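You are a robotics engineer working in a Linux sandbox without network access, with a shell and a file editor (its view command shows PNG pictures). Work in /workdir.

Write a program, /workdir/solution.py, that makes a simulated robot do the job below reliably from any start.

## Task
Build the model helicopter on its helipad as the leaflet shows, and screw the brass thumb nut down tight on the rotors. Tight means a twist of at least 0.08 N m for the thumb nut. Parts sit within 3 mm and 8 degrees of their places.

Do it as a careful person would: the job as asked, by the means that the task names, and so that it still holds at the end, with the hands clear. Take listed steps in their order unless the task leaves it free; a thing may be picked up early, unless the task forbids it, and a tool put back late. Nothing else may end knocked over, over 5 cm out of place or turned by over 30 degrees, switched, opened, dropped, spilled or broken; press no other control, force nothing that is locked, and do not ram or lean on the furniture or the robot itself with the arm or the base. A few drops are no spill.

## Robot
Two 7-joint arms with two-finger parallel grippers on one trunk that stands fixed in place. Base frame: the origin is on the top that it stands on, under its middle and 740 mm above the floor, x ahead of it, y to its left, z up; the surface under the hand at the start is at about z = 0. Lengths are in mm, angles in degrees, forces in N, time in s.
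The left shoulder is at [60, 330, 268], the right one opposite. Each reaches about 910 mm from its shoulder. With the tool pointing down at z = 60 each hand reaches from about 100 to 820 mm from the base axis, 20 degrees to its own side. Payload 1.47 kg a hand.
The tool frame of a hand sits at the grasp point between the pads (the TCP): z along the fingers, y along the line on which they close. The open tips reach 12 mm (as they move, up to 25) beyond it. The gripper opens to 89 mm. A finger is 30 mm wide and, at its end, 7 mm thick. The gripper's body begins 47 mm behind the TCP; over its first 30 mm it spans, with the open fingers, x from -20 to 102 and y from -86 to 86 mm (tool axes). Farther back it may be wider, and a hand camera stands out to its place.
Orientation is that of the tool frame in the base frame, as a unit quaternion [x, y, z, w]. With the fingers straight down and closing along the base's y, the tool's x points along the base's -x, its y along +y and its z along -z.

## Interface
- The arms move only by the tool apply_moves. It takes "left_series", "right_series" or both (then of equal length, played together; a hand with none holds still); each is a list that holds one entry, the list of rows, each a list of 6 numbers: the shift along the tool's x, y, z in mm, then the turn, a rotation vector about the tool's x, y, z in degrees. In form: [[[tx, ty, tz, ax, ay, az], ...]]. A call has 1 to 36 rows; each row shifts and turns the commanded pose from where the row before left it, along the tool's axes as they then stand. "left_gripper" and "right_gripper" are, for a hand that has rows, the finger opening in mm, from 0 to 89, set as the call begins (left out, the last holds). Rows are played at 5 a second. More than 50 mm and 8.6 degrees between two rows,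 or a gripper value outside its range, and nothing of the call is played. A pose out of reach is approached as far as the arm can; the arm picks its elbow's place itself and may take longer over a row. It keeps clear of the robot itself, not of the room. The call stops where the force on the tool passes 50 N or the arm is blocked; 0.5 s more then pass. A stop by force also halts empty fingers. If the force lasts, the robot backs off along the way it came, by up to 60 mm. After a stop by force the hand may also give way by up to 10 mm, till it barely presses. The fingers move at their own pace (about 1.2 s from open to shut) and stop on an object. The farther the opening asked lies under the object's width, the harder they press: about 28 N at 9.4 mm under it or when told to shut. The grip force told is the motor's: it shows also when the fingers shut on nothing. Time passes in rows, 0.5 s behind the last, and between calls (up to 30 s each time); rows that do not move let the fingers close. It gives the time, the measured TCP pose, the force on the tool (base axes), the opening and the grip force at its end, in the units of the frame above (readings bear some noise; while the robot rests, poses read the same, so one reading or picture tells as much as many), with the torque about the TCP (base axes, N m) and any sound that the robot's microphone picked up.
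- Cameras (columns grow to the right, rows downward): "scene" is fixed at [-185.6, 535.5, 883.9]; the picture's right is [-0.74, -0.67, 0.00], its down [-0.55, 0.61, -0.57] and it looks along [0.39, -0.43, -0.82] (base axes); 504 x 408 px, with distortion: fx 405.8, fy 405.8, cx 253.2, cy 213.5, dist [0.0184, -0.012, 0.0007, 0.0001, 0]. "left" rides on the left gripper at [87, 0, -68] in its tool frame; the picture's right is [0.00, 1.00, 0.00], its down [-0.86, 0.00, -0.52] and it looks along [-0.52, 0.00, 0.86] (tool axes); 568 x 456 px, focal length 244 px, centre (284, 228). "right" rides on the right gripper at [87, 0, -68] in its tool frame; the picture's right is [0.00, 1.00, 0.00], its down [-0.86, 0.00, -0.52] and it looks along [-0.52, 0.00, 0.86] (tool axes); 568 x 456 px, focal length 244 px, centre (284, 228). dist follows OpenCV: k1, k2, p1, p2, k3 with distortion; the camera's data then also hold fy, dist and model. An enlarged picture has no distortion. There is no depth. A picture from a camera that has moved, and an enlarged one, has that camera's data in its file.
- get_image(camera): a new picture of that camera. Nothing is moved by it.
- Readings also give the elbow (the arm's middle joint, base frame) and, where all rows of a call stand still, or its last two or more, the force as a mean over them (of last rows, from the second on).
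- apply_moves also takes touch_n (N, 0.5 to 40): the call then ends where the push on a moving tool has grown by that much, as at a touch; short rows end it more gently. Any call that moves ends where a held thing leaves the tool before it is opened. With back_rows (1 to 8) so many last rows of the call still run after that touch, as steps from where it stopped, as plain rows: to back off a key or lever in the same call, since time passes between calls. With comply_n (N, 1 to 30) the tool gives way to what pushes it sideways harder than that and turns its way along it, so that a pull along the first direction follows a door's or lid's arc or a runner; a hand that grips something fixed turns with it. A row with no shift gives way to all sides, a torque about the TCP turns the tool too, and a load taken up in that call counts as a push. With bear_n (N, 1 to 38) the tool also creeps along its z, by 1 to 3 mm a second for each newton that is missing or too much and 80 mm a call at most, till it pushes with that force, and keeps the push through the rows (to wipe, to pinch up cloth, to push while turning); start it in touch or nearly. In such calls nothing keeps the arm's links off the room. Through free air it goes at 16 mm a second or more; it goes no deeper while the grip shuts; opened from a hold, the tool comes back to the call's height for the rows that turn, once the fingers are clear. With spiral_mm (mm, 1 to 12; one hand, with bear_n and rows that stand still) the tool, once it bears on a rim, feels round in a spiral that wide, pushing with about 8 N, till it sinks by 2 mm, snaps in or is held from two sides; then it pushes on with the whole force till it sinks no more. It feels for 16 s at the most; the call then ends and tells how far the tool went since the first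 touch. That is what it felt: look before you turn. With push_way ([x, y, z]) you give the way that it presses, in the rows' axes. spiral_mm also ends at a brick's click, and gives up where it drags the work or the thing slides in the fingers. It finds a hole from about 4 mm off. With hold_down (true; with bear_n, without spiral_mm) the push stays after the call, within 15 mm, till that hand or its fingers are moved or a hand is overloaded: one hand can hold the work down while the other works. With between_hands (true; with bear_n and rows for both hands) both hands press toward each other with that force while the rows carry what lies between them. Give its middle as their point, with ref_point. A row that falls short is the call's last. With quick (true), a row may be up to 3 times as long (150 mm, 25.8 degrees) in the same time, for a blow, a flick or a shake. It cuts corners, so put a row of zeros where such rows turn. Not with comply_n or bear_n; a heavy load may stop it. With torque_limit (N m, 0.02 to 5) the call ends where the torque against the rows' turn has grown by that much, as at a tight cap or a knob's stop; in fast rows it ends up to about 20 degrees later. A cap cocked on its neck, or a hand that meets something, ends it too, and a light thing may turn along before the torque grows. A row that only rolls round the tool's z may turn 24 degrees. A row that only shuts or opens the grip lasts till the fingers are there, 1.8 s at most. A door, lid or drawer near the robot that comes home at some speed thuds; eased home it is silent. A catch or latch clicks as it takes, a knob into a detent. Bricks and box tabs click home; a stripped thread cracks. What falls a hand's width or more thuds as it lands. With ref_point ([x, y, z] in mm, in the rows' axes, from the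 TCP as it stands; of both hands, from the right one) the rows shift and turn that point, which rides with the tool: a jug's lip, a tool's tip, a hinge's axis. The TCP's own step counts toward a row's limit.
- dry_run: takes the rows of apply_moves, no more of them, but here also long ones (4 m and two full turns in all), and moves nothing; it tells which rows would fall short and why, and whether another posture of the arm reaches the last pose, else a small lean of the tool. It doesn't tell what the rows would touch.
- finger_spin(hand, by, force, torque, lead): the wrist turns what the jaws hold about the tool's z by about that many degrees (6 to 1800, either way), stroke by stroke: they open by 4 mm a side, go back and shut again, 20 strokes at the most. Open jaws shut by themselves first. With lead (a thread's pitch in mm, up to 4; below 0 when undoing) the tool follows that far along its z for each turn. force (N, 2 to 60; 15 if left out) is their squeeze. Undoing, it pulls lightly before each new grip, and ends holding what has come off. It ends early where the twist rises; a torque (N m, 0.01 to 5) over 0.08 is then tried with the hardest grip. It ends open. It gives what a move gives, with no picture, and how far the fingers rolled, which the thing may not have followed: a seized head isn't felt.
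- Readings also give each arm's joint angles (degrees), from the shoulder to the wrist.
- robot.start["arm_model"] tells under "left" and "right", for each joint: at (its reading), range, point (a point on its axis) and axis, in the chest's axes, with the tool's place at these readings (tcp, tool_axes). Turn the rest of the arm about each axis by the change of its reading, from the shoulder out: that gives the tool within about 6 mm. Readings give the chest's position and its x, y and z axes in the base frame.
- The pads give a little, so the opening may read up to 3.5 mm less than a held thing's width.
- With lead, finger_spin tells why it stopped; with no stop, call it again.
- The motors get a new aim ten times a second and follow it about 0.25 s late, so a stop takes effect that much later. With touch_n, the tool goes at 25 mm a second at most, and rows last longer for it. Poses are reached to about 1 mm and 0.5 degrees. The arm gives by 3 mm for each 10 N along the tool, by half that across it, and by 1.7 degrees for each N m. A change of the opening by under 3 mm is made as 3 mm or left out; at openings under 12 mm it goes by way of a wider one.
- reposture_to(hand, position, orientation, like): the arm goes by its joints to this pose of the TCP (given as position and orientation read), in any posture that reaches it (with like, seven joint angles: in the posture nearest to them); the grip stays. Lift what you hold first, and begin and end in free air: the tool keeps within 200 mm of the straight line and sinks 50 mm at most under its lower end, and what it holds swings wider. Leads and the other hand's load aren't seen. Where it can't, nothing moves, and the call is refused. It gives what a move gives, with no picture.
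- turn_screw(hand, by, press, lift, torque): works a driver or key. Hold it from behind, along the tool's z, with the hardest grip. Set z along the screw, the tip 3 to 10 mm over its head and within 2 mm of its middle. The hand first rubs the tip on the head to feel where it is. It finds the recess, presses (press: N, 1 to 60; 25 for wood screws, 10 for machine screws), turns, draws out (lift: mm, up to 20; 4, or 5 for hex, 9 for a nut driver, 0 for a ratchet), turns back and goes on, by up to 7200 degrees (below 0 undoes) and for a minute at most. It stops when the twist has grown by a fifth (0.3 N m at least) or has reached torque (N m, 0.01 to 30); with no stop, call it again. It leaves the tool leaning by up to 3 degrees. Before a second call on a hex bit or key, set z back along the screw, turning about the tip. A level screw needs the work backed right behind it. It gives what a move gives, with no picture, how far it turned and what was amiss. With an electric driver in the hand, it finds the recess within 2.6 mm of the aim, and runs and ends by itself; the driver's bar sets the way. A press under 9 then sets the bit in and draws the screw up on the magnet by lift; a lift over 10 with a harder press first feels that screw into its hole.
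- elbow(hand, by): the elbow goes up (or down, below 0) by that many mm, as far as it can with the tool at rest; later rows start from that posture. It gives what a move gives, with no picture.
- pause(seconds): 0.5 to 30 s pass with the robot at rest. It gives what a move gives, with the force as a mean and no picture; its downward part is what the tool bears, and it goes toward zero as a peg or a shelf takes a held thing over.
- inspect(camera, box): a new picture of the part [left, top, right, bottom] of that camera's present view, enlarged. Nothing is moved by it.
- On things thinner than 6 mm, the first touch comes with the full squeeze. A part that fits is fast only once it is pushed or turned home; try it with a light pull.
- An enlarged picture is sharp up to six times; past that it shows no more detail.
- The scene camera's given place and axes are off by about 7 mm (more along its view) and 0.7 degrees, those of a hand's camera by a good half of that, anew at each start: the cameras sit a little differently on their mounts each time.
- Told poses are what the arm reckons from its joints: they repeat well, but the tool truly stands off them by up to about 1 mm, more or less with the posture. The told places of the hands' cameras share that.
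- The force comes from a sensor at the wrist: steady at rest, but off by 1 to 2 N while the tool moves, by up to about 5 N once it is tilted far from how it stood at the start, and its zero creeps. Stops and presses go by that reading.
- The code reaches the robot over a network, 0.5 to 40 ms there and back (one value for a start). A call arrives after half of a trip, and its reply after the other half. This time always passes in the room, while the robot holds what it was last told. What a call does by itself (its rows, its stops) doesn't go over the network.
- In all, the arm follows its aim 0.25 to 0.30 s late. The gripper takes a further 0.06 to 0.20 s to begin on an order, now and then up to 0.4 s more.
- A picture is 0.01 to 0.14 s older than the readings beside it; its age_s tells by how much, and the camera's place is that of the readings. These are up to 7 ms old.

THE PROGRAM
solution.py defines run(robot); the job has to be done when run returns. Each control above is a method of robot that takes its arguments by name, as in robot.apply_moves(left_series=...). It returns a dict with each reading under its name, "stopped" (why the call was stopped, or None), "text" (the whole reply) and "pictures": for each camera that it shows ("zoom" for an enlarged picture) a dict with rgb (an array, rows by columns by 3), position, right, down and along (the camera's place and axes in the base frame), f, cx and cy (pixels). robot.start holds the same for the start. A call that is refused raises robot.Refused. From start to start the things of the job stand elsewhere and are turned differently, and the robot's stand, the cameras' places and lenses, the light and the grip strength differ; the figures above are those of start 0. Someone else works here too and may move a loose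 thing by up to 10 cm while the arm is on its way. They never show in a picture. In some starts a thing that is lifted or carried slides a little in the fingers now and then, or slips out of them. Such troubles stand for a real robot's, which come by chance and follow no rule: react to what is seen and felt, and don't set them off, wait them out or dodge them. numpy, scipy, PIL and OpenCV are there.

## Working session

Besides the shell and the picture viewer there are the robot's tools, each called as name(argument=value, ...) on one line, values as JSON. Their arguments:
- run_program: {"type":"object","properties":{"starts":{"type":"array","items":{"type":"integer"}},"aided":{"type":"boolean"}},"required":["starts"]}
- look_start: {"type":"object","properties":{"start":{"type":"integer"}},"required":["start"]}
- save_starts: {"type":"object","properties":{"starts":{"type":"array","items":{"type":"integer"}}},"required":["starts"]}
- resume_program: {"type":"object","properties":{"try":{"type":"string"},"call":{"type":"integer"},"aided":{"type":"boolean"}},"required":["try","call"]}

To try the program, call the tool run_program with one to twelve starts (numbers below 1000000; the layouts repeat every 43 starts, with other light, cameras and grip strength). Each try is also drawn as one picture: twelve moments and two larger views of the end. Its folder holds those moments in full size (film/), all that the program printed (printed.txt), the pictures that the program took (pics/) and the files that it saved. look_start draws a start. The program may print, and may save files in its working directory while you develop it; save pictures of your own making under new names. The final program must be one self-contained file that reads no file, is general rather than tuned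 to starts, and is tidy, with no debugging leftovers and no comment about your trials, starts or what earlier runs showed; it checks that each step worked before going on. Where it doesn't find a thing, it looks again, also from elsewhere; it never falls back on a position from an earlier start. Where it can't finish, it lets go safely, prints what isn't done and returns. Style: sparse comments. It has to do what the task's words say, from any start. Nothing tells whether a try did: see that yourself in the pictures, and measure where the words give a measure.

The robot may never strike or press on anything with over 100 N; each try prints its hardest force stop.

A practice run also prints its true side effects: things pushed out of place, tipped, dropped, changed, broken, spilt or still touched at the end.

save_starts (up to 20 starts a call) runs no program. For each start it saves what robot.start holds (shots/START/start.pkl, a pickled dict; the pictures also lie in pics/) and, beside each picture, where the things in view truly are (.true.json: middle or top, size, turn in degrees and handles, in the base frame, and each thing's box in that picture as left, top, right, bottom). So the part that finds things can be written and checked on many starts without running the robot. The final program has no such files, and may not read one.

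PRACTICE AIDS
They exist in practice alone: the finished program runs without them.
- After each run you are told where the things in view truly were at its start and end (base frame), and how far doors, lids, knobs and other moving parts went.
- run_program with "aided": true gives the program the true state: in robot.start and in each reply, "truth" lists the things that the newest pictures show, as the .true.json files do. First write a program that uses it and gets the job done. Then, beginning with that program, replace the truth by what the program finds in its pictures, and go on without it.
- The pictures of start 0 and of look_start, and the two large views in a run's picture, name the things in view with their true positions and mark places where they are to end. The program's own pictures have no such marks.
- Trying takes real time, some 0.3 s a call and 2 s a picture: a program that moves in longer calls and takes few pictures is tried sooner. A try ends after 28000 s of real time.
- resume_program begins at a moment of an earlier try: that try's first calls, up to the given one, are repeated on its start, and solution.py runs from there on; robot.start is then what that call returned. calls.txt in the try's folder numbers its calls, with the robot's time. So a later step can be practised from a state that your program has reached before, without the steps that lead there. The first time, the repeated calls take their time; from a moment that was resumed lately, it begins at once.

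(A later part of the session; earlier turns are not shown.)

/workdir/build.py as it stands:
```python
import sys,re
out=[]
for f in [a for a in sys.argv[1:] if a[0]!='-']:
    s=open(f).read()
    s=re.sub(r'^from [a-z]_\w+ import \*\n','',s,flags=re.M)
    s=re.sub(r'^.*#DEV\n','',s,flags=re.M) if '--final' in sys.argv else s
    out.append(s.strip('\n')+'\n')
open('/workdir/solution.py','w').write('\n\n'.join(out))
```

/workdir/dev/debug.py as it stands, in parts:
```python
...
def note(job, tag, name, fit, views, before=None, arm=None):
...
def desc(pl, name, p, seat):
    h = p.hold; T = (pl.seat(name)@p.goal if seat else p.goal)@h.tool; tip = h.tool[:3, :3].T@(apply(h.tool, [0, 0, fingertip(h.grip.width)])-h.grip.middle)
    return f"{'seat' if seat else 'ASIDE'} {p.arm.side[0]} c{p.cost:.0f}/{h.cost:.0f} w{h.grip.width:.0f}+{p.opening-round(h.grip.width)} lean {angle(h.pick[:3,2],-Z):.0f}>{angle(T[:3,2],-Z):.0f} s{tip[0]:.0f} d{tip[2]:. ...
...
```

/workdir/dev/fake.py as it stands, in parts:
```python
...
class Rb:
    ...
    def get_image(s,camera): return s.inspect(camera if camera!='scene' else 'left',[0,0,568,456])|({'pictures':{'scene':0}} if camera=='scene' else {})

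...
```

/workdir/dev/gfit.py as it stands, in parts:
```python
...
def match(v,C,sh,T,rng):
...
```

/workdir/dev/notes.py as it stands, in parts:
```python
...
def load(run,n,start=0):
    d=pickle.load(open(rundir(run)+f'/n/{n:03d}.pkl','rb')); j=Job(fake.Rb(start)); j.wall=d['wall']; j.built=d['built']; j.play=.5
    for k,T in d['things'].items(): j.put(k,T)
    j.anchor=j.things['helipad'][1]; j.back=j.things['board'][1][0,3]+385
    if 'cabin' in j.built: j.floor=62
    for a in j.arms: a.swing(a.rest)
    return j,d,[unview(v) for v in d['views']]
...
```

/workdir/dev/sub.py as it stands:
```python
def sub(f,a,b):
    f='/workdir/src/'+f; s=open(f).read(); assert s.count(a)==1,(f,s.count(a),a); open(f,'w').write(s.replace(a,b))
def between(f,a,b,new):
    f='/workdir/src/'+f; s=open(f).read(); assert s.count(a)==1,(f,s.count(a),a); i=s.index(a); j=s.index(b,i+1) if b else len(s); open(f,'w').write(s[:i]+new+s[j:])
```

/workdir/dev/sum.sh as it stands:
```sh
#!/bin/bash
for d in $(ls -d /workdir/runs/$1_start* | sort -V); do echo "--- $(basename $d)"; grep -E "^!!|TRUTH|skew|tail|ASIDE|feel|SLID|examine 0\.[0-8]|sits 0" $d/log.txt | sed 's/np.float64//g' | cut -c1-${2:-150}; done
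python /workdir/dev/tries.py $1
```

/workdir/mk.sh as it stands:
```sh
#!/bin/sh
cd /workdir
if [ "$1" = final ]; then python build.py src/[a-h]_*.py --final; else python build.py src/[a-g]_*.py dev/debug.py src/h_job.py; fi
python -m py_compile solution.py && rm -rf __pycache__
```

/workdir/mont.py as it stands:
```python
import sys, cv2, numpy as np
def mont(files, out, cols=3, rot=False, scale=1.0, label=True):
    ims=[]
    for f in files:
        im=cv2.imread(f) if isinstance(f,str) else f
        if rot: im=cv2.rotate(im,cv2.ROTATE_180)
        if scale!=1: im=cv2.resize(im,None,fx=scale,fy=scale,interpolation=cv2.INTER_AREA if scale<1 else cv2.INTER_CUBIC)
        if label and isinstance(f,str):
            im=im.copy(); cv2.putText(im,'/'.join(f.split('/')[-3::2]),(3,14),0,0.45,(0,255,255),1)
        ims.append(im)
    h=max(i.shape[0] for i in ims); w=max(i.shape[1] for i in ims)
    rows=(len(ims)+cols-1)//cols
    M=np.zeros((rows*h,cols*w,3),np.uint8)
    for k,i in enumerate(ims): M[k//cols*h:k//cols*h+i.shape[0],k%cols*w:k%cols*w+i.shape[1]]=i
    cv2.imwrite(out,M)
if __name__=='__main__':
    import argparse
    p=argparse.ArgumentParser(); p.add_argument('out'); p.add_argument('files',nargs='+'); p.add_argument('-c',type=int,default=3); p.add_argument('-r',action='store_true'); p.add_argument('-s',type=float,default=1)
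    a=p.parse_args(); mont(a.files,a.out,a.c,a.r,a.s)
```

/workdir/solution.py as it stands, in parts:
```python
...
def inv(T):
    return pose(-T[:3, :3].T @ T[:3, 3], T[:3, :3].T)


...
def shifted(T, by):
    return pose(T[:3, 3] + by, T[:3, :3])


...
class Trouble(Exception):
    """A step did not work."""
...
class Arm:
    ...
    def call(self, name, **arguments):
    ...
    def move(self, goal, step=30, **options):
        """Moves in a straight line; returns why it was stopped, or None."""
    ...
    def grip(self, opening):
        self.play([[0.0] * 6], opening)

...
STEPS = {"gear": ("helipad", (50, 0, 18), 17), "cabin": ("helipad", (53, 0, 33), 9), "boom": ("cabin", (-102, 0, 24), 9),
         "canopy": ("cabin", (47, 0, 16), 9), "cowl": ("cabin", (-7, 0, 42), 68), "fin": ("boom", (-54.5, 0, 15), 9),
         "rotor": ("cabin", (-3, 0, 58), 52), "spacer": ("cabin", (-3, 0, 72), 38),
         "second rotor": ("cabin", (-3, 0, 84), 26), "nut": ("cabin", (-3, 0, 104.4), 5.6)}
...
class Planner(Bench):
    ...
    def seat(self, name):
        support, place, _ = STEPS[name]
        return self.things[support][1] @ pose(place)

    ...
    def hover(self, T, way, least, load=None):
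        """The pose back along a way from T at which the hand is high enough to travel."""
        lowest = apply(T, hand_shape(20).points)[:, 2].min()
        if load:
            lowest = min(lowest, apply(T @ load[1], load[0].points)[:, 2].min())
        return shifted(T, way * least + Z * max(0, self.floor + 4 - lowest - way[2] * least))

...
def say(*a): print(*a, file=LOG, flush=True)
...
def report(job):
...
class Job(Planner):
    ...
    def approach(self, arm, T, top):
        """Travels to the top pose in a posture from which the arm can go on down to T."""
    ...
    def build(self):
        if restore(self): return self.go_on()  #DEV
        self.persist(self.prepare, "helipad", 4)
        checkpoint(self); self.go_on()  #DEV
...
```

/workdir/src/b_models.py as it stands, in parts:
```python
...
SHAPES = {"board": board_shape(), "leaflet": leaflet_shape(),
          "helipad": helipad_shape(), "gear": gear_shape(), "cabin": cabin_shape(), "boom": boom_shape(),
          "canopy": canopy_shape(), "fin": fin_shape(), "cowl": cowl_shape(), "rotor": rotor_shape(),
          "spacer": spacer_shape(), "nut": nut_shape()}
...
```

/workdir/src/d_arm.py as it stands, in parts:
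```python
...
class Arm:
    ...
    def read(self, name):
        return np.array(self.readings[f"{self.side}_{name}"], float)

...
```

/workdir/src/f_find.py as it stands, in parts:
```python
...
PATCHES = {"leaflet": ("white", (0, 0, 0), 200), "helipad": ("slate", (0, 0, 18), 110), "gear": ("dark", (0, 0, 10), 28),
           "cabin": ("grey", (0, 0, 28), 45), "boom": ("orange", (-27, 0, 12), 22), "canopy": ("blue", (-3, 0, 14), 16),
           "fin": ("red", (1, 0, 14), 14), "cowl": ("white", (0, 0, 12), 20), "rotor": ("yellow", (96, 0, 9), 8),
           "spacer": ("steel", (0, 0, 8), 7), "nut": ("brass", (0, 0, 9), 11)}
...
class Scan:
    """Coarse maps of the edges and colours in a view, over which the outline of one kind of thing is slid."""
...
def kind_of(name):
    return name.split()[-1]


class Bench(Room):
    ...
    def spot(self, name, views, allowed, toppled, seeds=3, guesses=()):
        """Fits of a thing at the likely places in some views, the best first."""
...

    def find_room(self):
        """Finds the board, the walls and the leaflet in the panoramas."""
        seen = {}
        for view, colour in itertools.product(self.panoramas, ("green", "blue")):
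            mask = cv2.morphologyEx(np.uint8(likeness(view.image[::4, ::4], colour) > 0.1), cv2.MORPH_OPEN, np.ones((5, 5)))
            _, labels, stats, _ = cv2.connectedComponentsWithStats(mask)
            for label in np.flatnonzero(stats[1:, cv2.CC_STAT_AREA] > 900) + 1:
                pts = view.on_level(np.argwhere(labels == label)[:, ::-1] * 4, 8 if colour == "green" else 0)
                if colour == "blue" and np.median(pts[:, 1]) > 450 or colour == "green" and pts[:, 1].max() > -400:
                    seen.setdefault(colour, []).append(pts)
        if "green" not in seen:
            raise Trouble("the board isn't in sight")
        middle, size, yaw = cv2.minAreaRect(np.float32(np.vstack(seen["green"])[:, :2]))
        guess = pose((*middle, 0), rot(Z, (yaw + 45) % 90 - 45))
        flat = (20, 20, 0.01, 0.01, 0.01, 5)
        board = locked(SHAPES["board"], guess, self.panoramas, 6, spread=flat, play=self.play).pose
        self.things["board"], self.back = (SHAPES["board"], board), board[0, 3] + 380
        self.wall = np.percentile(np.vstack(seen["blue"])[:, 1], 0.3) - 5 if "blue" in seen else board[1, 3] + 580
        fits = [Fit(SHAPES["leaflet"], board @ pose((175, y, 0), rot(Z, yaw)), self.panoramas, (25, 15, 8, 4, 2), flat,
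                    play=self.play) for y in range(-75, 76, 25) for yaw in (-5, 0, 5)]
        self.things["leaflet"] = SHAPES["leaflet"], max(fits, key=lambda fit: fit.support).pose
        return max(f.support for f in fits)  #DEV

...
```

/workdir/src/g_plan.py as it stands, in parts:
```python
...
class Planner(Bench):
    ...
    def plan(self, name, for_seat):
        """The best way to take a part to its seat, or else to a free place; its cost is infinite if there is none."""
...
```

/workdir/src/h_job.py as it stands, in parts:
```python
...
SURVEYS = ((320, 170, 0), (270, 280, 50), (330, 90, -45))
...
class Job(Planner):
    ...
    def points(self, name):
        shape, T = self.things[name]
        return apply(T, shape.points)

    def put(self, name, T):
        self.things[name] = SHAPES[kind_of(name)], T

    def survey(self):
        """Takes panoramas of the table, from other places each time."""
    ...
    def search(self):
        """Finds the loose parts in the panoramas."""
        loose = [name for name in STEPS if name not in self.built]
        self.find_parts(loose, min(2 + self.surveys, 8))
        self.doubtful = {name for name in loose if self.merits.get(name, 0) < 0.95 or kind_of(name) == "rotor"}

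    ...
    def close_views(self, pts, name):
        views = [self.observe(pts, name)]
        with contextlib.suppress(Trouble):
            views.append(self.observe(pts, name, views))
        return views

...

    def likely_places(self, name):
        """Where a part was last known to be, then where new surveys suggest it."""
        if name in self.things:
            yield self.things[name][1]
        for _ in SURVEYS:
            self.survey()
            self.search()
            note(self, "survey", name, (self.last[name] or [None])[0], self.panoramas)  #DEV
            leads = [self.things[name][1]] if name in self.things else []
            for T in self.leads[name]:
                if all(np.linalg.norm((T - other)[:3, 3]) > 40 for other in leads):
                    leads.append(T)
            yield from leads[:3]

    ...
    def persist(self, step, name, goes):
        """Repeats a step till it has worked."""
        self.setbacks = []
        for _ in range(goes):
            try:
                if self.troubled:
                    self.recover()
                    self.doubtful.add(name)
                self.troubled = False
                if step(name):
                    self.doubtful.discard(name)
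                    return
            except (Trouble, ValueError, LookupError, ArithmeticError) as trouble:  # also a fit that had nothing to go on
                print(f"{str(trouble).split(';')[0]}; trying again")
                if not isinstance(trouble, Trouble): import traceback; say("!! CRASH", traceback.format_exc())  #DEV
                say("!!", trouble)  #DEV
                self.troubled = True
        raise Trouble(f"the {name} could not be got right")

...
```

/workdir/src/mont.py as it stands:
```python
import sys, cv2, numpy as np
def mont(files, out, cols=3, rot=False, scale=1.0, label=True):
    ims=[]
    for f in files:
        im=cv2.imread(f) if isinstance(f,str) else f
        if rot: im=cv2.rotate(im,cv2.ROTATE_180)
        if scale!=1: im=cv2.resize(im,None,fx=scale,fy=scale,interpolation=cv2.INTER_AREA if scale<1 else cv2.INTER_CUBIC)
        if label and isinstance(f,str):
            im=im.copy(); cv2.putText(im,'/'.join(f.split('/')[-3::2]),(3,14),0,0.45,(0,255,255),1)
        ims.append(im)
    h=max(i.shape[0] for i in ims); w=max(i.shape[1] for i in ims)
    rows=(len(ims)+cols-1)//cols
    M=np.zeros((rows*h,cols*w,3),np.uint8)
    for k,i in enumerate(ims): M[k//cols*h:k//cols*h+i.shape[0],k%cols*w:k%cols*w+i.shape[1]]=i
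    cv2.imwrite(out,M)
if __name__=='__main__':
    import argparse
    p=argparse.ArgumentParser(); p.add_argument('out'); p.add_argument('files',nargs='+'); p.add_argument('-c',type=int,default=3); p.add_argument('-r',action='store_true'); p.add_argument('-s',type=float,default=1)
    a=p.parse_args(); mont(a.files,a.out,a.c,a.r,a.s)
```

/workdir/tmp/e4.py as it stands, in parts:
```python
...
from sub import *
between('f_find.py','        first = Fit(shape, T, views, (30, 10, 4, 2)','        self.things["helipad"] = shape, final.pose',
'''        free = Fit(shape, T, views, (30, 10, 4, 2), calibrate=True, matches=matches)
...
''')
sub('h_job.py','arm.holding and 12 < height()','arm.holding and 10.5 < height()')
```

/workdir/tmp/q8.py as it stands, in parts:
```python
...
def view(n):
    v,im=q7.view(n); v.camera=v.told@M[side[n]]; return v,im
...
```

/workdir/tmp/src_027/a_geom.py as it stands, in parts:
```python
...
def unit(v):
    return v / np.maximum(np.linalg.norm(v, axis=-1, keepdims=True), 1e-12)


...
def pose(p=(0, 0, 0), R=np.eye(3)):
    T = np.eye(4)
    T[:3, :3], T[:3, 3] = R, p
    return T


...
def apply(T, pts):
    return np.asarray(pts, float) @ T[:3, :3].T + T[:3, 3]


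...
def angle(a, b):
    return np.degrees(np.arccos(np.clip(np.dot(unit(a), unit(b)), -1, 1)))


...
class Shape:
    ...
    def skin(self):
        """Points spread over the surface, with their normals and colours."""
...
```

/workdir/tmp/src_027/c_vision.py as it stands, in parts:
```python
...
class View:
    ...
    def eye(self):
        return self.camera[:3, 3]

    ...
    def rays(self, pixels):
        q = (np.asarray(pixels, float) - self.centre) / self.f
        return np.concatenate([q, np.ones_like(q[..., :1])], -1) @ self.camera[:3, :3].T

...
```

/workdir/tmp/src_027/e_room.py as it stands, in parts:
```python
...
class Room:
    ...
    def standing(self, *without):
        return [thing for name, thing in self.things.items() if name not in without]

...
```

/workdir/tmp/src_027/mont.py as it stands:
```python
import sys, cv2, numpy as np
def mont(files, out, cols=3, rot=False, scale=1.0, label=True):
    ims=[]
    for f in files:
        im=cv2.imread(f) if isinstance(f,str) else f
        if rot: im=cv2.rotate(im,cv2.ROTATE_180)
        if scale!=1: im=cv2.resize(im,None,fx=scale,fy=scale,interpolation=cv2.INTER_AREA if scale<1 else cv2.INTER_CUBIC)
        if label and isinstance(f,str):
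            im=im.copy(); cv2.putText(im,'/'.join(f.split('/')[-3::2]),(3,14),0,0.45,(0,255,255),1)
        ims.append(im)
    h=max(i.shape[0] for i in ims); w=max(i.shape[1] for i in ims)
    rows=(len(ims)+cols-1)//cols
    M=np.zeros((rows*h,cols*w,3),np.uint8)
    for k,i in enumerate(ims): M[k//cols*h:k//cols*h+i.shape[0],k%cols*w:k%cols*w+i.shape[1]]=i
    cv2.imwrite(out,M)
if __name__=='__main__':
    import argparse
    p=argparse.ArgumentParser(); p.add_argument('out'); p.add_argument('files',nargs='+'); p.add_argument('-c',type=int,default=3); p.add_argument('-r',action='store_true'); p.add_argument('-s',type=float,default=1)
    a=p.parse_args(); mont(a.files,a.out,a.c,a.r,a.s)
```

```bash
cd /workdir; sed 's/np.float64//g' runs/050_start86/log.txt | cut -c1-170 | sed -n '/take boom off/,$p' | grep -v "follow\|held \|pad  " | head -48; echo; sed 's/np.float64//g' runs/050_start88/log.txt | cut -c1-250 | sed -n '/skew rotors/,$p' | grep -v "^#"
```

```text
SABOTAGE take boom off
checkpoint cowl 457.9 cpu 62
#54 examine 1.13 fin s0.92 c0.53 n321 [0.9, 0.95] at [ 183.2 -291.1   13.8] tilt 80
crowded by second rotor 31 138.22700339205255 138.57950937655082
== fin ASIDE l c138/65 w14+16 lean 16>58 s8 d6.0 at [ 186.3 -275.2   10.8] 462.9
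grip fin [ 0.6 -0.2 -0.6] 13.9 14
#57 gripped fin s0.72 c0.67 n127 d[ 1.4 -0.2  0.3] r[0.1 0.7 0.5]
#58 examine 1.19 fin s0.89 c0.86 n340 [0.91, 0.87] at [356.3 -11.1  24.5] tilt 0
== fin seat r c10/1 w14+16 lean 0>0 s0 d4.5 at [356.3 -11.1   8. ] 529.6
grip fin [ 0.4  0.9 -0.8] 13.9 14
#61 gripped fin s0.92 c0.62 n112 d[0.4 0.4 0.1] r[0.1 0.1 0.1]
#64 boom boom s0.17 c0.00 n215 d[-0.4 -0.1  0.1] r[ 0.1 -0.   0.3]
!! the boom isn't where it was
#66 sits 0.26 boom s0.06 c0.47 n737 [0.07, 0.06] d[-0.   0.   0.1] r[ 0.  -0.  -0.2]
#68 sits 0.32 boom s0.12 c0.49 n747 [0.05, 0.19] d[-0.1  0.   0. ] r[-0.1  0.1 -0.6]
#69 examine -0.12 boom s0.12 c0.51 n729 [0.18, 0.05] at [228.4 188.9  63.5] tilt 0
#70 survey boom s0.86 c0.57 n787 [0.86, 0.87] at [ 355.9 -108.6   20. ] tilt 0
#71 examine 1.05 boom s0.84 c0.52 n735 [0.76, 0.93] at [ 355.9 -108.4   20. ] tilt 0
== boom seat r c12/2 w22+16 lean 0>0 s0 d6.0 at [ 355.9 -108.4    8. ] 640.9
grip boom [0.1 0.3 0.4] 21.9 22
#74 gripped boom s0.97 c0.31 n108 d[-0.1  0.3  0.5] r[ 0.  -0.1  0.4]
 try 0 [-0.3  0.1  0. ] None
  lower 0.7 [ 0.5 -0.8  1.9] [0.5 0.4] stopped in row 6
#80 sits 1.20 boom s0.94 c0.64 n343 d[0.3 0.2 0.4] r[-0.2  0.3 -0.2]
#81 survey fin s0.39 c0.01 n426 [0.38, 0.41] at [129.6   9.7  22.3] tilt 67
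#82 survey fin s0.41 c0.03 n168 at [120.6 262.2  24.5] tilt 0
#83 survey fin s0.40 c0.03 n148 at [42.2 32.6 16.5] tilt 0
!! the fin is nowhere to be seen
#85 sits 1.12 boom s0.90 c0.54 n750 [0.95, 0.85] d[0.2 0.2 0.3] r[-0.1  0.1 -0.1]
#87 boom boom s0.93 c0.00 n281 d[-0.  -0.7  0.2] r[ 0.1 -0.  -0.1]
#88 sits 0.33 fin s0.26 c0.00 n302 [0.38, 0.14] d[0.2 0.4 0. ] r[-1.   0.1  2.1]
#89 survey fin s0.38 c0.00 n399 [0.35, 0.4] at [400.9  72.9  24.5] tilt 0
#90 survey fin s0.50 c0.03 n135 at [117.7 262.4  23.8] tilt 45
#91 survey fin s0.41 c0.03 n236 [0.41, 0.41] at [53.1 35.4 21.6] tilt 28
!! the fin is nowhere to be seen
#93 sits 1.12 boom s0.90 c0.54 n745 [0.95, 0.86] d[0.2 0.2 0.3] r[-0.1  0.2 -0.1]
#95 boom boom s0.93 c0.00 n281 d[ 0.  -0.6  0.1] r[ 0.1  0.  -0.1]
#96 sits 0.33 fin s0.27 c0.00 n319 [0.37, 0.16] d[ 0.5  0.3 -0.2] r[-0.7  1.   1.5]
#97 survey fin s0.39 c0.00 n399 [0.38, 0.4] at [401.4  80.3  24.5] tilt 0
#98 survey fin s0.48 c0.02 n216 at [ 226.1 -259.9   15.7] tilt 96
#99 survey fin s0.42 c0.03 n154 [0.46, 0.41] at [44.3 32.4 13.8] tilt 80
!! the fin is nowhere to be seen
#101 sits 1.13 boom s0.91 c0.55 n749 [0.95, 0.87] d[0.2 0.2 0.3] r[-0.2  0.2 -0.1]
#103 boom boom s0.93 c0.00 n281 d[-0.  -0.6  0.1] r[ 0.1  0.  -0.1]
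#104 sits 0.33 fin s0.27 c0.00 n325 [0.36, 0.17] d[0.7 0.1 0.1] r[-0.4  1.7  0.2]
#105 survey fin s0.47 c0.01 n343 [0.49, 0.45] at [438.9 197.2  18.3] tilt 15
#106 survey fin s0.46 c0.02 n134 at [120.3 269.5  21.4] tilt 24
#107 survey fin s0.37 c0.03 n198 [0.37, 0.37] at [45.  32.8 13.8] tilt 80

SABOTAGE skew rotors
{'stopped': None, 'clock': 1107.6, 'fingers rolled': 720.0, 'strokes': 5} [-0.3  0.4 28.3]
{'stopped': None, 'clock': 1157.7, 'fingers rolled': 720.0, 'strokes': 5} [-1.  -0.1 25.4]
{'stopped': 'the twist at the wrist rose to the torque asked for', 'clock': 1215.9, 'fingers rolled': 670.0, 'strokes': 6} [-0.5 -0.  23. ]
skew [(0.4), (10.1)]
{'stopped': None, 'clock': 1250.7, 'fingers rolled': -120.0, 'strokes': 2} [-0.3  0.7 22. ]
skew [(12.2), (10.2)]
skew [(12.2), (0.5)]
skew [(0.3), (0.3)]
{'stopped': 'the twist at the wrist rose to the torque asked for', 'clock': 1357.0, 'fingers rolled': 115.0, 'strokes': 3} [-0.   0.8 23.4]
skew [(-0.1), (0.1)]
tail -0.7
TRUTH 9 gear 0.5/0; cabin 1.3/1; canopy 1.2/2; boom 2.2/0; fin 2.4/0; cowl 0.8/2; rotor 1.0/1; d rotor 1.1/1; nut 1.1/0 clock 1387.0
```

```bash
cd /workdir; python - <<'E'
import glob,re,collections,pickle,numpy as np
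for f in sorted(glob.glob('runs/0[345]*/log.txt')):
    run=int(f.split('/')[1][:3])
    if run<37 or run in(45,46,47,49): continue
    L=open(f).read().split('\n'); cur=None; pad=None
    for i,l in enumerate(L):
        m=re.match(r'\{.*\} \[(.*?)\]',l)
        if m and pad is None: pad=np.array(m[1].split(),float)
        m=re.match(r'== (\S+(?: rotor)?) (seat|ASIDE) .* at \[(.*?)\]',l)
        if m: cur=(m[1],m[2],np.array(m[3].split(),float)); stage='pick'
        if ' held ' in l: stage='over'
        if l.startswith(' try'): stage='try'
        if l.startswith('!!') and cur and ('left the tool' in l or 'slipped' in l or "come up" in l):
            land=None
            for k in L[i+1:i+14]:
                m=re.match(r'#\d+ examine (\S+) '+cur[0]+r' .* at \[(.*?)\] tilt (\d+)',k)
                if m and float(m[1])>0.85: land=np.array(m[2].split(),float),m[3]; break
                if k.startswith('=='): break
            print(f.split('/')[1][4:],cur[0],cur[1],stage,'rise' if 'come up' in l else 'slipped' if 'slipped' in l else 'swing',
                  land and ('moved %d, to pad %d, z %d tilt %s'%(np.linalg.norm((land[0]-cur[2])[:2]),np.linalg.norm((land[0]-pad)[:2]),land[0][2],land[1])))
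            cur=None
E
```

```text
start19 gear seat over swing moved 333, to pad 69, z 33 tilt 0
start19 gear seat pick rise moved 45, to pad 102, z 24 tilt 21
start19 gear seat pick rise moved 16, to pad 116, z 24 tilt 21
start19 boom seat over swing moved 90, to pad 315, z 20 tilt 0
start19 fin seat over swing moved 512, to pad 256, z 21 tilt 80
start19 nut seat over swing moved 128, to pad 237, z 14 tilt 180
start19 nut ASIDE pick rise moved 13, to pad 246, z 14 tilt 180
start20 gear seat over swing moved 98, to pad 216, z 11 tilt 170
start20 gear ASIDE over swing moved 406, to pad 196, z 23 tilt 11
start20 fin seat pick slipped moved 393, to pad 212, z 14 tilt 101
start23 boom seat over swing moved 86, to pad 339, z 20 tilt 0
start23 canopy seat over swing moved 75, to pad 325, z 20 tilt 0
start23 nut seat pick rise moved 0, to pad 274, z 14 tilt 0
start24 spacer seat pick rise moved 0, to pad 206, z 14 tilt 0
start26 fin ASIDE pick rise moved 7, to pad 296, z 24 tilt 0
start22 gear seat over swing moved 212, to pad 94, z 26 tilt 21
start24 canopy ASIDE over swing moved 23, to pad 224, z 25 tilt 90
start24 canopy ASIDE pick rise moved 5, to pad 221, z 20 tilt 0
start33 cabin seat over swing moved 0, to pad 341, z 63 tilt 0
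start33 cabin seat pick rise moved 11, to pad 330, z 63 tilt 0
start33 boom seat over swing moved 230, to pad 248, z 20 tilt 0
start33 nut seat pick rise moved 1, to pad 347, z 14 tilt 0
start37 nut seat pick rise moved 3, to pad 204, z 14 tilt 0
start39 cowl seat pick rise moved 2, to pad 225, z 16 tilt 0
start42 canopy ASIDE over swing moved 66, to pad 287, z 17 tilt 146
start42 canopy ASIDE pick rise moved 56, to pad 328, z 20 tilt 0
start53 boom seat pick rise moved 11, to pad 349, z 23 tilt 0
start53 spacer seat over swing moved 15, to pad 225, z 14 tilt 0
start49 fin ASIDE over swing moved 415, to pad 242, z 11 tilt 122
start49 fin ASIDE over swing moved 371, to pad 287, z 14 tilt 101
start51 cabin seat pick rise moved 3, to pad 301, z 63 tilt 0
start51 cowl seat over swing moved 39, to pad 208, z 16 tilt 0
start83 canopy seat over swing moved 120, to pad 249, z 20 tilt 0
start88 canopy ASIDE pick rise moved 8, to pad 230, z 17 tilt 146
start88 canopy ASIDE pick rise moved 72, to pad 176, z 17 tilt 146
start88 boom seat pick rise moved 9, to pad 240, z 20 tilt 0
```

```bash
cd /workdir; python - <<'E'
import sys; sys.path.insert(0,'dev')
from sub import sub
sub('f_find.py','''    def find_room(self):''','''    def perched(self, name, views):
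        """Fits of a part that may lie on top of other things, at the places where two views both show its colour."""
        kind, guesses = kind_of(name), []
        scans = [Scan(view, kind) for view in views]
        alike = [(shape, T) for shape, T in self.standing(name) if PATCHES[kind][0] in shape.skin[2]]
        for seeds in itertools.product(*(list(scan.seeds(self.on_table, alike, 3)) for scan in scans)):
            a, b = (unit(view.rays(pixel)) for view, (_, pixel) in zip(views, seeds))
            between = views[1].eye - views[0].eye
            height = views[0].eye[2] + a[2] * np.linalg.lstsq(np.c_[a, -b], between, rcond=None)[0][0]
            if abs(between @ unit(np.cross(a, b))) < 0.6 * PATCHES[kind][2] + 3 and 0 < height < 180:
                for scan, (_, pixel) in zip(scans, seeds):
                    guesses += scan.guesses(pixel, height - 14, False, 2) + scan.guesses(pixel, height - 14, True, 6)
        return self.spot(name, views, self.on_table, True, 2, guesses)

    def find_room(self):''')
sub('h_job.py','''        """Where a part was last known to be, then where new surveys suggest it."""
        if name in self.things:
            yield self.things[name][1]
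        for _ in SURVEYS:
            self.survey()
            self.search()
            note(self, "survey", name, (self.last[name] or [None])[0], self.panoramas)  #DEV
''','''        """Where a part was last known to be, then where new surveys and looks at the model suggest it."""
        if name in self.things:
            yield self.things[name][1]
        for _ in SURVEYS:
            self.survey()
            self.search()
            note(self, "survey", name, (self.last[name] or [None])[0], self.panoramas)  #DEV
            if name not in self.things or self.merits[name] < 0.88:
                yield from self.on_model(name)
''')
sub('h_job.py','''    def likely_places(self, name):''','''    def on_model(self, name):
        """The pose of a part that has fallen on the model, if one is seen there."""
        views = []
        with contextlib.suppress(Trouble):
            views = self.close_views(np.vstack([self.points(part) for part in self.built]), "helipad")
        fits = self.perched(name, views) if len(views) == 2 else []
        note(self, "perched %.2f" % (fits[0].merit if fits else 0), name, (fits or [None])[0], views)  #DEV
        return [fit.pose for fit in fits[:1] if fit.merit > 0.55]

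    def likely_places(self, name):''')
sub('h_job.py','''        self.setbacks = []
        for _ in range(goes):
            try:''','''        self.setbacks, surveys = [], self.surveys
        for _ in range(goes):
            if self.surveys > surveys + 14:
                break
            try:''')
E
cat dev/notes.py; ls runs/050_start86/n | sed -n '150,175p' | tr '\n' ' '
```

```text
import sys; sys.path[:0]=['/workdir/dev','/workdir/src']
import pickle,glob,time
from h_job import *
import h_job,fake
from mont import mont
np.set_printoptions(precision=2,suppress=True,linewidth=200)
_src=open('/workdir/dev/debug.py').read(); exec(_src[_src.index('def overlay'):_src.index('def note')]); exec(_src[_src.index('def desc'):_src.index('def checkpoint')])
h_job.say=print; h_job.note=lambda *a,**k:0; h_job.desc=desc
def rundir(run): return (glob.glob(f'/workdir/runs/{run}')+glob.glob(f'/workdir/runs/{run}*'))[0]
def unview(d):
    v=View(dict(rgb=cv2.imdecode(d['png'],1),f=d['f'],cx=d['c'][0]+.5,cy=d['c'][1]+.5,position=d['told'][:3,3],right=d['told'][:3,0],down=d['told'][:3,1],along=d['told'][:3,2]))
    v.camera=d['camera']; v.blockers=[(SHAPES[b] if isinstance(b,str) else hand_shape(b,"camera"),T) for b,T in d['blockers']]; return v
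def load(run,n,start=0):
    d=pickle.load(open(rundir(run)+f'/n/{n:03d}.pkl','rb')); j=Job(fake.Rb(start)); j.wall=d['wall']; j.built=d['built']; j.play=.5
    for k,T in d['things'].items(): j.put(k,T)
    j.anchor=j.things['helipad'][1]; j.back=j.things['board'][1][0,3]+385
    if 'cabin' in j.built: j.floor=62
    for a in j.arms: a.swing(a.rest)
    return j,d,[unview(v) for v in d['views']]
def find(run,pat):
    import re
    return [int(l.split()[0][1:]) for l in open(rundir(run)+'/log.txt') if l[0]=='#' and re.search(pat,l)]
071_1.jpg 072.pkl 072_0.jpg 073.pkl 073_0.jpg 074.pkl 074_0.jpg 075.pkl 075_0.jpg 076.pkl 076_0.jpg 077.pkl 077_0.jpg 078.pkl 078_0.jpg 079.pkl 079_0.jpg 080.pkl 080_0.jpg 081.pkl 081_0.jpg 081_1.jpg 082.pkl 082_0.jpg 082_1.jpg 083.pkl 
```

```bash
cd /workdir; cat > tmp/r1.py <<'E'
import sys; sys.path.insert(0,'/workdir/dev')
from notes import *
for n in (85,93,81):
    j,d,views=load('050_start86',n)
    j.things.pop('fin',None)
    t=time.time(); fits=j.perched('fin',views)
    print(n,len(views),time.time()-t,[(round(f.merit,2),round(f.support,2),apply(f.pose,SHAPES['fin'].middle),round(angle(f.pose[:3,2],Z))) for f in fits[:3]])
fits=j.perched('fin',load('050_start86',85)[2]); j.put('fin',fits[0].pose)
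for s in (True,False):
    p=j.plan('fin',s); print(p.cost, np.isfinite(p.cost) and desc(j,'fin',p,s))
E
python tmp/r1.py
```

```text
85 2 13.769379615783691 [(np.float64(1.04), np.float64(0.94), array([234.47, 183.55,  97.  ]), 0), (np.float64(1.04), np.float64(0.94), array([234.47, 183.56,  97.05]), 0), (np.float64(1.04), np.float64(0.94), array([234.48, 183.55,  97.14]), 0)]
93 2 13.890774726867676 [(np.float64(1.04), np.float64(0.94), array([234.39, 183.66,  97.41]), 0), (np.float64(1.04), np.float64(0.93), array([234.37, 183.66,  97.21]), 0), (np.float64(1.04), np.float64(0.93), array([234.39, 183.66,  97.41]), 0)]
81 2 16.636473417282104 [(np.float64(0.99), np.float64(0.89), array([233.86, 183.61,  96.64]), 0), (np.float64(0.99), np.float64(0.89), array([233.89, 183.57,  96.77]), 0), (np.float64(0.98), np.float64(0.89), array([233.87, 183.59,  96.67]), 0)]
29.864749972741343 seat r c30/17 w6+16 lean 0>0 s0 d6.8 at [234.43 183.59  80.49]
23.609317717816992 ASIDE r c24/1 w14+16 lean 0>0 s0 d4.5 at [234.43 183.59  80.49]
```

```bash
cd /workdir; cat > tmp/probe_drop.py <<'E'
class Abort(Exception): pass
class Dropper(Job):
    done = set()
    def mount(self, name, arm, symmetry):
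        if name not in self.done and name in ("cabin", "boom", "canopy", "cowl", "fin", "spacer", "nut"):
            self.done = self.done | {name}
            rng = np.random.default_rng(int(abs(self.anchor[0, 3]) * 1000) + len(self.done))
            goal = self.seat(name) @ symmetry @ inv(arm.load[1])
            top = self.hover(goal, self.seat(name)[:3, 2], STEPS[name][2] + 50, arm.load)
            self.approach(arm, goal, top)
            off = np.r_[rng.normal(0, 16, 2), 0]
            arm.move(shifted(top, off), 10)
            arm.grip(arm.width + 14); arm.call("pause", seconds=1.5); arm.grip(0)
            tn = {"boom": "tail boom", "fin": "tail fin", "cowl": "engine cowl", "spacer": "rotor spacer", "nut": "thumb nut"}.get(name, name)
            seen = [t for c in ("scene", "left", "right") for t in arm.robot.get_image(camera=c).get("truth") or [] if t["name"] == tn][:1]
            say("DROP", name, off.round(0), [(apply(inv(self.things["helipad"][1]), t["centre"]).round(0), t["tilt"]) for t in seen], arm.readings["clock"])
            self.mark = self.surveys; self.fails = 0
            raise Trouble("dropped on purpose")
        return super().mount(name, arm, symmetry)
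    def add(self, name):
        try:
            return super().add(name)
        except Trouble as t:
            self.fails = getattr(self, "fails", 0) + 1
            if "nowhere" in str(t) or "no way to take" in str(t) or self.fails > 6:
                say("ABORT", t); raise Abort
            raise
    def align_rotors(self, name): raise Abort
def run(robot):
    job = Dropper(robot)
    try: job.build()
    except (Abort, Trouble) as t: print("ended", t, job.built[-1])
    report(job)
E
./mk.sh && cat tmp/probe_drop.py >> solution.py
```

```text
(no output)
```

run_program(starts=[87,90,91], aided=true)

```text
start 87: the program ran to its end; ended at 998 s after 695 calls; force stops 0; side effects: none; picture: runs/051_start87/film.png
truly, at the start (base frame, mm): helipad middle [217.0, 5.0, 37.0], turned -90.0 degrees; landing gear middle [334.0, 117.0, 16.0], turned -136.0 degrees; cabin middle [265.0, 307.0, 63.0], turned -90.0 degrees; canopy middle [228.0, -342.0, 21.0], turned -113.0 degrees; tail boom middle [352.0, 297.0, 20.0], turned 86.0 degrees; tail fin middle [270.0, -395.0, 17.0], turned -12.0 degrees; engine cowl middle [281.0, -185.0, 16.0], turned -104.0 degrees; rotor middle [420.0, 55.0, 15.0], turned -84.0 degrees; rotor middle [350.0, -235.0, 15.0], turned -90.0 degrees; rotor spacer middle [183.0, 319.0, 14.0], turned 176.0 degrees; thumb nut middle [287.0, -287.0, 15.0], turned 158.0 degrees; helicopter leaflet middle [555.0, 5.0, 133.0], turned -90.0 degrees; helicopter project board middle [285.0, 5.0, 6.0], turned -90.0 degrees
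truly, at the end (base frame, mm): helipad middle [217.0, 5.0, 37.0], turned -90.0 degrees; landing gear middle [217.0, -45.0, 34.0], turned 90.0 degrees; cabin middle [217.0, -48.0, 96.0], turned -91.0 degrees; canopy middle [217.0, -95.0, 70.0], turned -90.0 degrees; tail boom middle [217.0, 54.0, 77.0], turned -90.0 degrees; tail fin middle [270.0, -395.0, 17.0], turned -12.0 degrees; engine cowl middle [-53.0, -145.0, 8.0], turned 4.0 degrees; rotor middle [442.0, 62.0, 7.0], turned -91.0 degrees; rotor middle [350.0, -235.0, 15.0], turned -90.0 degrees; rotor spacer middle [183.0, 319.0, 14.0], turned 176.0 degrees; thumb nut middle [287.0, -287.0, 15.0], turned 158.0 degrees; helicopter project board middle [285.0, 5.0, 6.0], turned -90.0 degrees; helicopter leaflet middle [555.0, 5.0, 133.0], turned -90.0 degrees
the right arm was stopped: stopped (right hand): the held thing left the tool; trying again
dropped on purpose; trying again
dropped on purpose; trying again
dropped on purpose; trying again
dropped on purpose; trying again
ended  canopy

start 90: the program ran to its end; ended at 957 s after 666 calls; force stops 0; side effects: none; picture: runs/051_start90/film.png
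truly, at the start (base frame, mm): helipad middle [250.0, 116.0, 37.0], turned -113.0 degrees; landing gear middle [287.0, 329.0, 16.0], turned 29.0 degrees; cabin middle [257.0, 482.0, 63.0], turned 151.0 degrees; canopy middle [181.0, -186.0, 17.0], turned 122.0 degrees; tail boom middle [416.0, 470.0, 20.0], turned -162.0 degrees; tail fin middle [274.0, -187.0, 25.0], turned -72.0 degrees; engine cowl middle [431.0, -100.0, 16.0], turned 73.0 degrees; rotor middle [406.0, 170.0, 15.0], turned -84.0 degrees; rotor middle [465.0, -192.0, 15.0], turned -13.0 degrees; rotor spacer middle [412.0, 391.0, 14.0], turned -7.0 degrees; thumb nut middle [465.0, -39.0, 15.0], turned 49.0 degrees; helicopter leaflet middle [598.0, 93.0, 133.0], turned -90.0 degrees; helicopter project board middle [333.0, 124.0, 6.0], turned -89.0 degrees
truly, at the end (base frame, mm): helipad middle [250.0, 116.0, 37.0], turned -113.0 degrees; landing gear middle [231.0, 70.0, 34.0], turned -113.0 degrees; cabin middle [230.0, 67.0, 96.0], turned -113.0 degrees; canopy middle [212.0, 24.0, 70.0], turned -113.0 degrees; tail boom middle [269.0, 161.0, 77.0], turned -113.0 degrees; tail fin middle [274.0, -187.0, 25.0], turned -72.0 degrees; engine cowl middle [-34.0, 123.0, 17.0], turned 18.0 degrees; rotor middle [406.0, 170.0, 15.0], turned -84.0 degrees; rotor middle [465.0, -192.0, 15.0], turned -13.0 degrees; rotor spacer middle [412.0, 391.0, 14.0], turned -7.0 degrees; thumb nut middle [465.0, -39.0, 15.0], turned 49.0 degrees; helicopter project board middle [333.0, 124.0, 6.0], turned -89.0 degrees; helicopter leaflet middle [598.0, 93.0, 133.0], turned -90.0 degrees
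dropped on purpose; trying again
dropped on purpose; trying again
dropped on purpose; trying again
dropped on purpose; trying again
ended  canopy

start 91: the program ran to its end; ended at 1845 s after 1250 calls; force stops 0; side effects: none; picture: runs/051_start91/film.png
truly, at the start (base frame, mm): helipad middle [267.0, 18.0, 37.0], turned -90.0 degrees; landing gear middle [216.0, 285.0, 16.0], turned -76.0 degrees; cabin middle [316.0, 320.0, 63.0], turned -90.0 degrees; canopy middle [246.0, -257.0, 21.0], turned 164.0 degrees; tail boom middle [419.0, 356.0, 20.0], turned 177.0 degrees; tail fin middle [295.0, -398.0, 6.0], turned 173.0 degrees; engine cowl middle [454.0, -22.0, 16.0], turned 124.0 degrees; rotor middle [381.0, 62.0, 15.0], turned -84.0 degrees; rotor middle [389.0, -200.0, 15.0], turned -100.0 degrees; rotor spacer middle [178.0, -16.0, 7.0], turned -79.0 degrees; thumb nut middle [481.0, -259.0, 10.0], turned 55.0 degrees; helicopter project board middle [335.0, 18.0, 6.0], turned -90.0 degrees; helicopter leaflet middle [600.0, 0.0, 133.0], turned -91.0 degrees
truly, at the end (base frame, mm): helipad middle [267.0, 18.0, 37.0], turned -90.0 degrees; landing gear middle [267.0, -32.0, 34.0], turned 90.0 degrees; cabin middle [267.0, -36.0, 96.0], turned -90.0 degrees; canopy middle [267.0, -82.0, 70.0], turned -90.0 degrees; tail boom middle [267.0, 66.0, 77.0], turned -90.0 degrees; tail fin middle [267.0, 121.0, 97.0], turned -91.0 degrees; engine cowl middle [267.0, -29.0, 91.0], turned -91.0 degrees; rotor middle [267.0, -32.0, 132.0], turned -90.0 degrees; rotor middle [267.0, -33.0, 106.0], turned -91.0 degrees; rotor spacer middle [267.0, -33.0, 119.0], turned -67.0 degrees; thumb nut middle [267.0, -33.0, 152.0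], turned -31.0 degrees; helicopter project board middle [335.0, 18.0, 6.0], turned -90.0 degrees; helicopter leaflet middle [600.0, 0.0, 133.0], turned -91.0 degrees
dropped on purpose; trying again
dropped on purpose; trying again
dropped on purpose; trying again
the left arm was stopped: stopped (left hand): the held thing left the tool; trying again
dropped on purpose; trying again
the right arm has no posture for that; trying again
no clear way for the right arm; trying again
no clear way for the left arm; trying again
the right arm was stopped: stopped (right hand): the held thing left the tool; trying again
dropped on purpose; trying again
dropped on purpose; trying again
the right arm was stopped: stopped (right hand): the held thing left the tool; trying again
ended  nut
```

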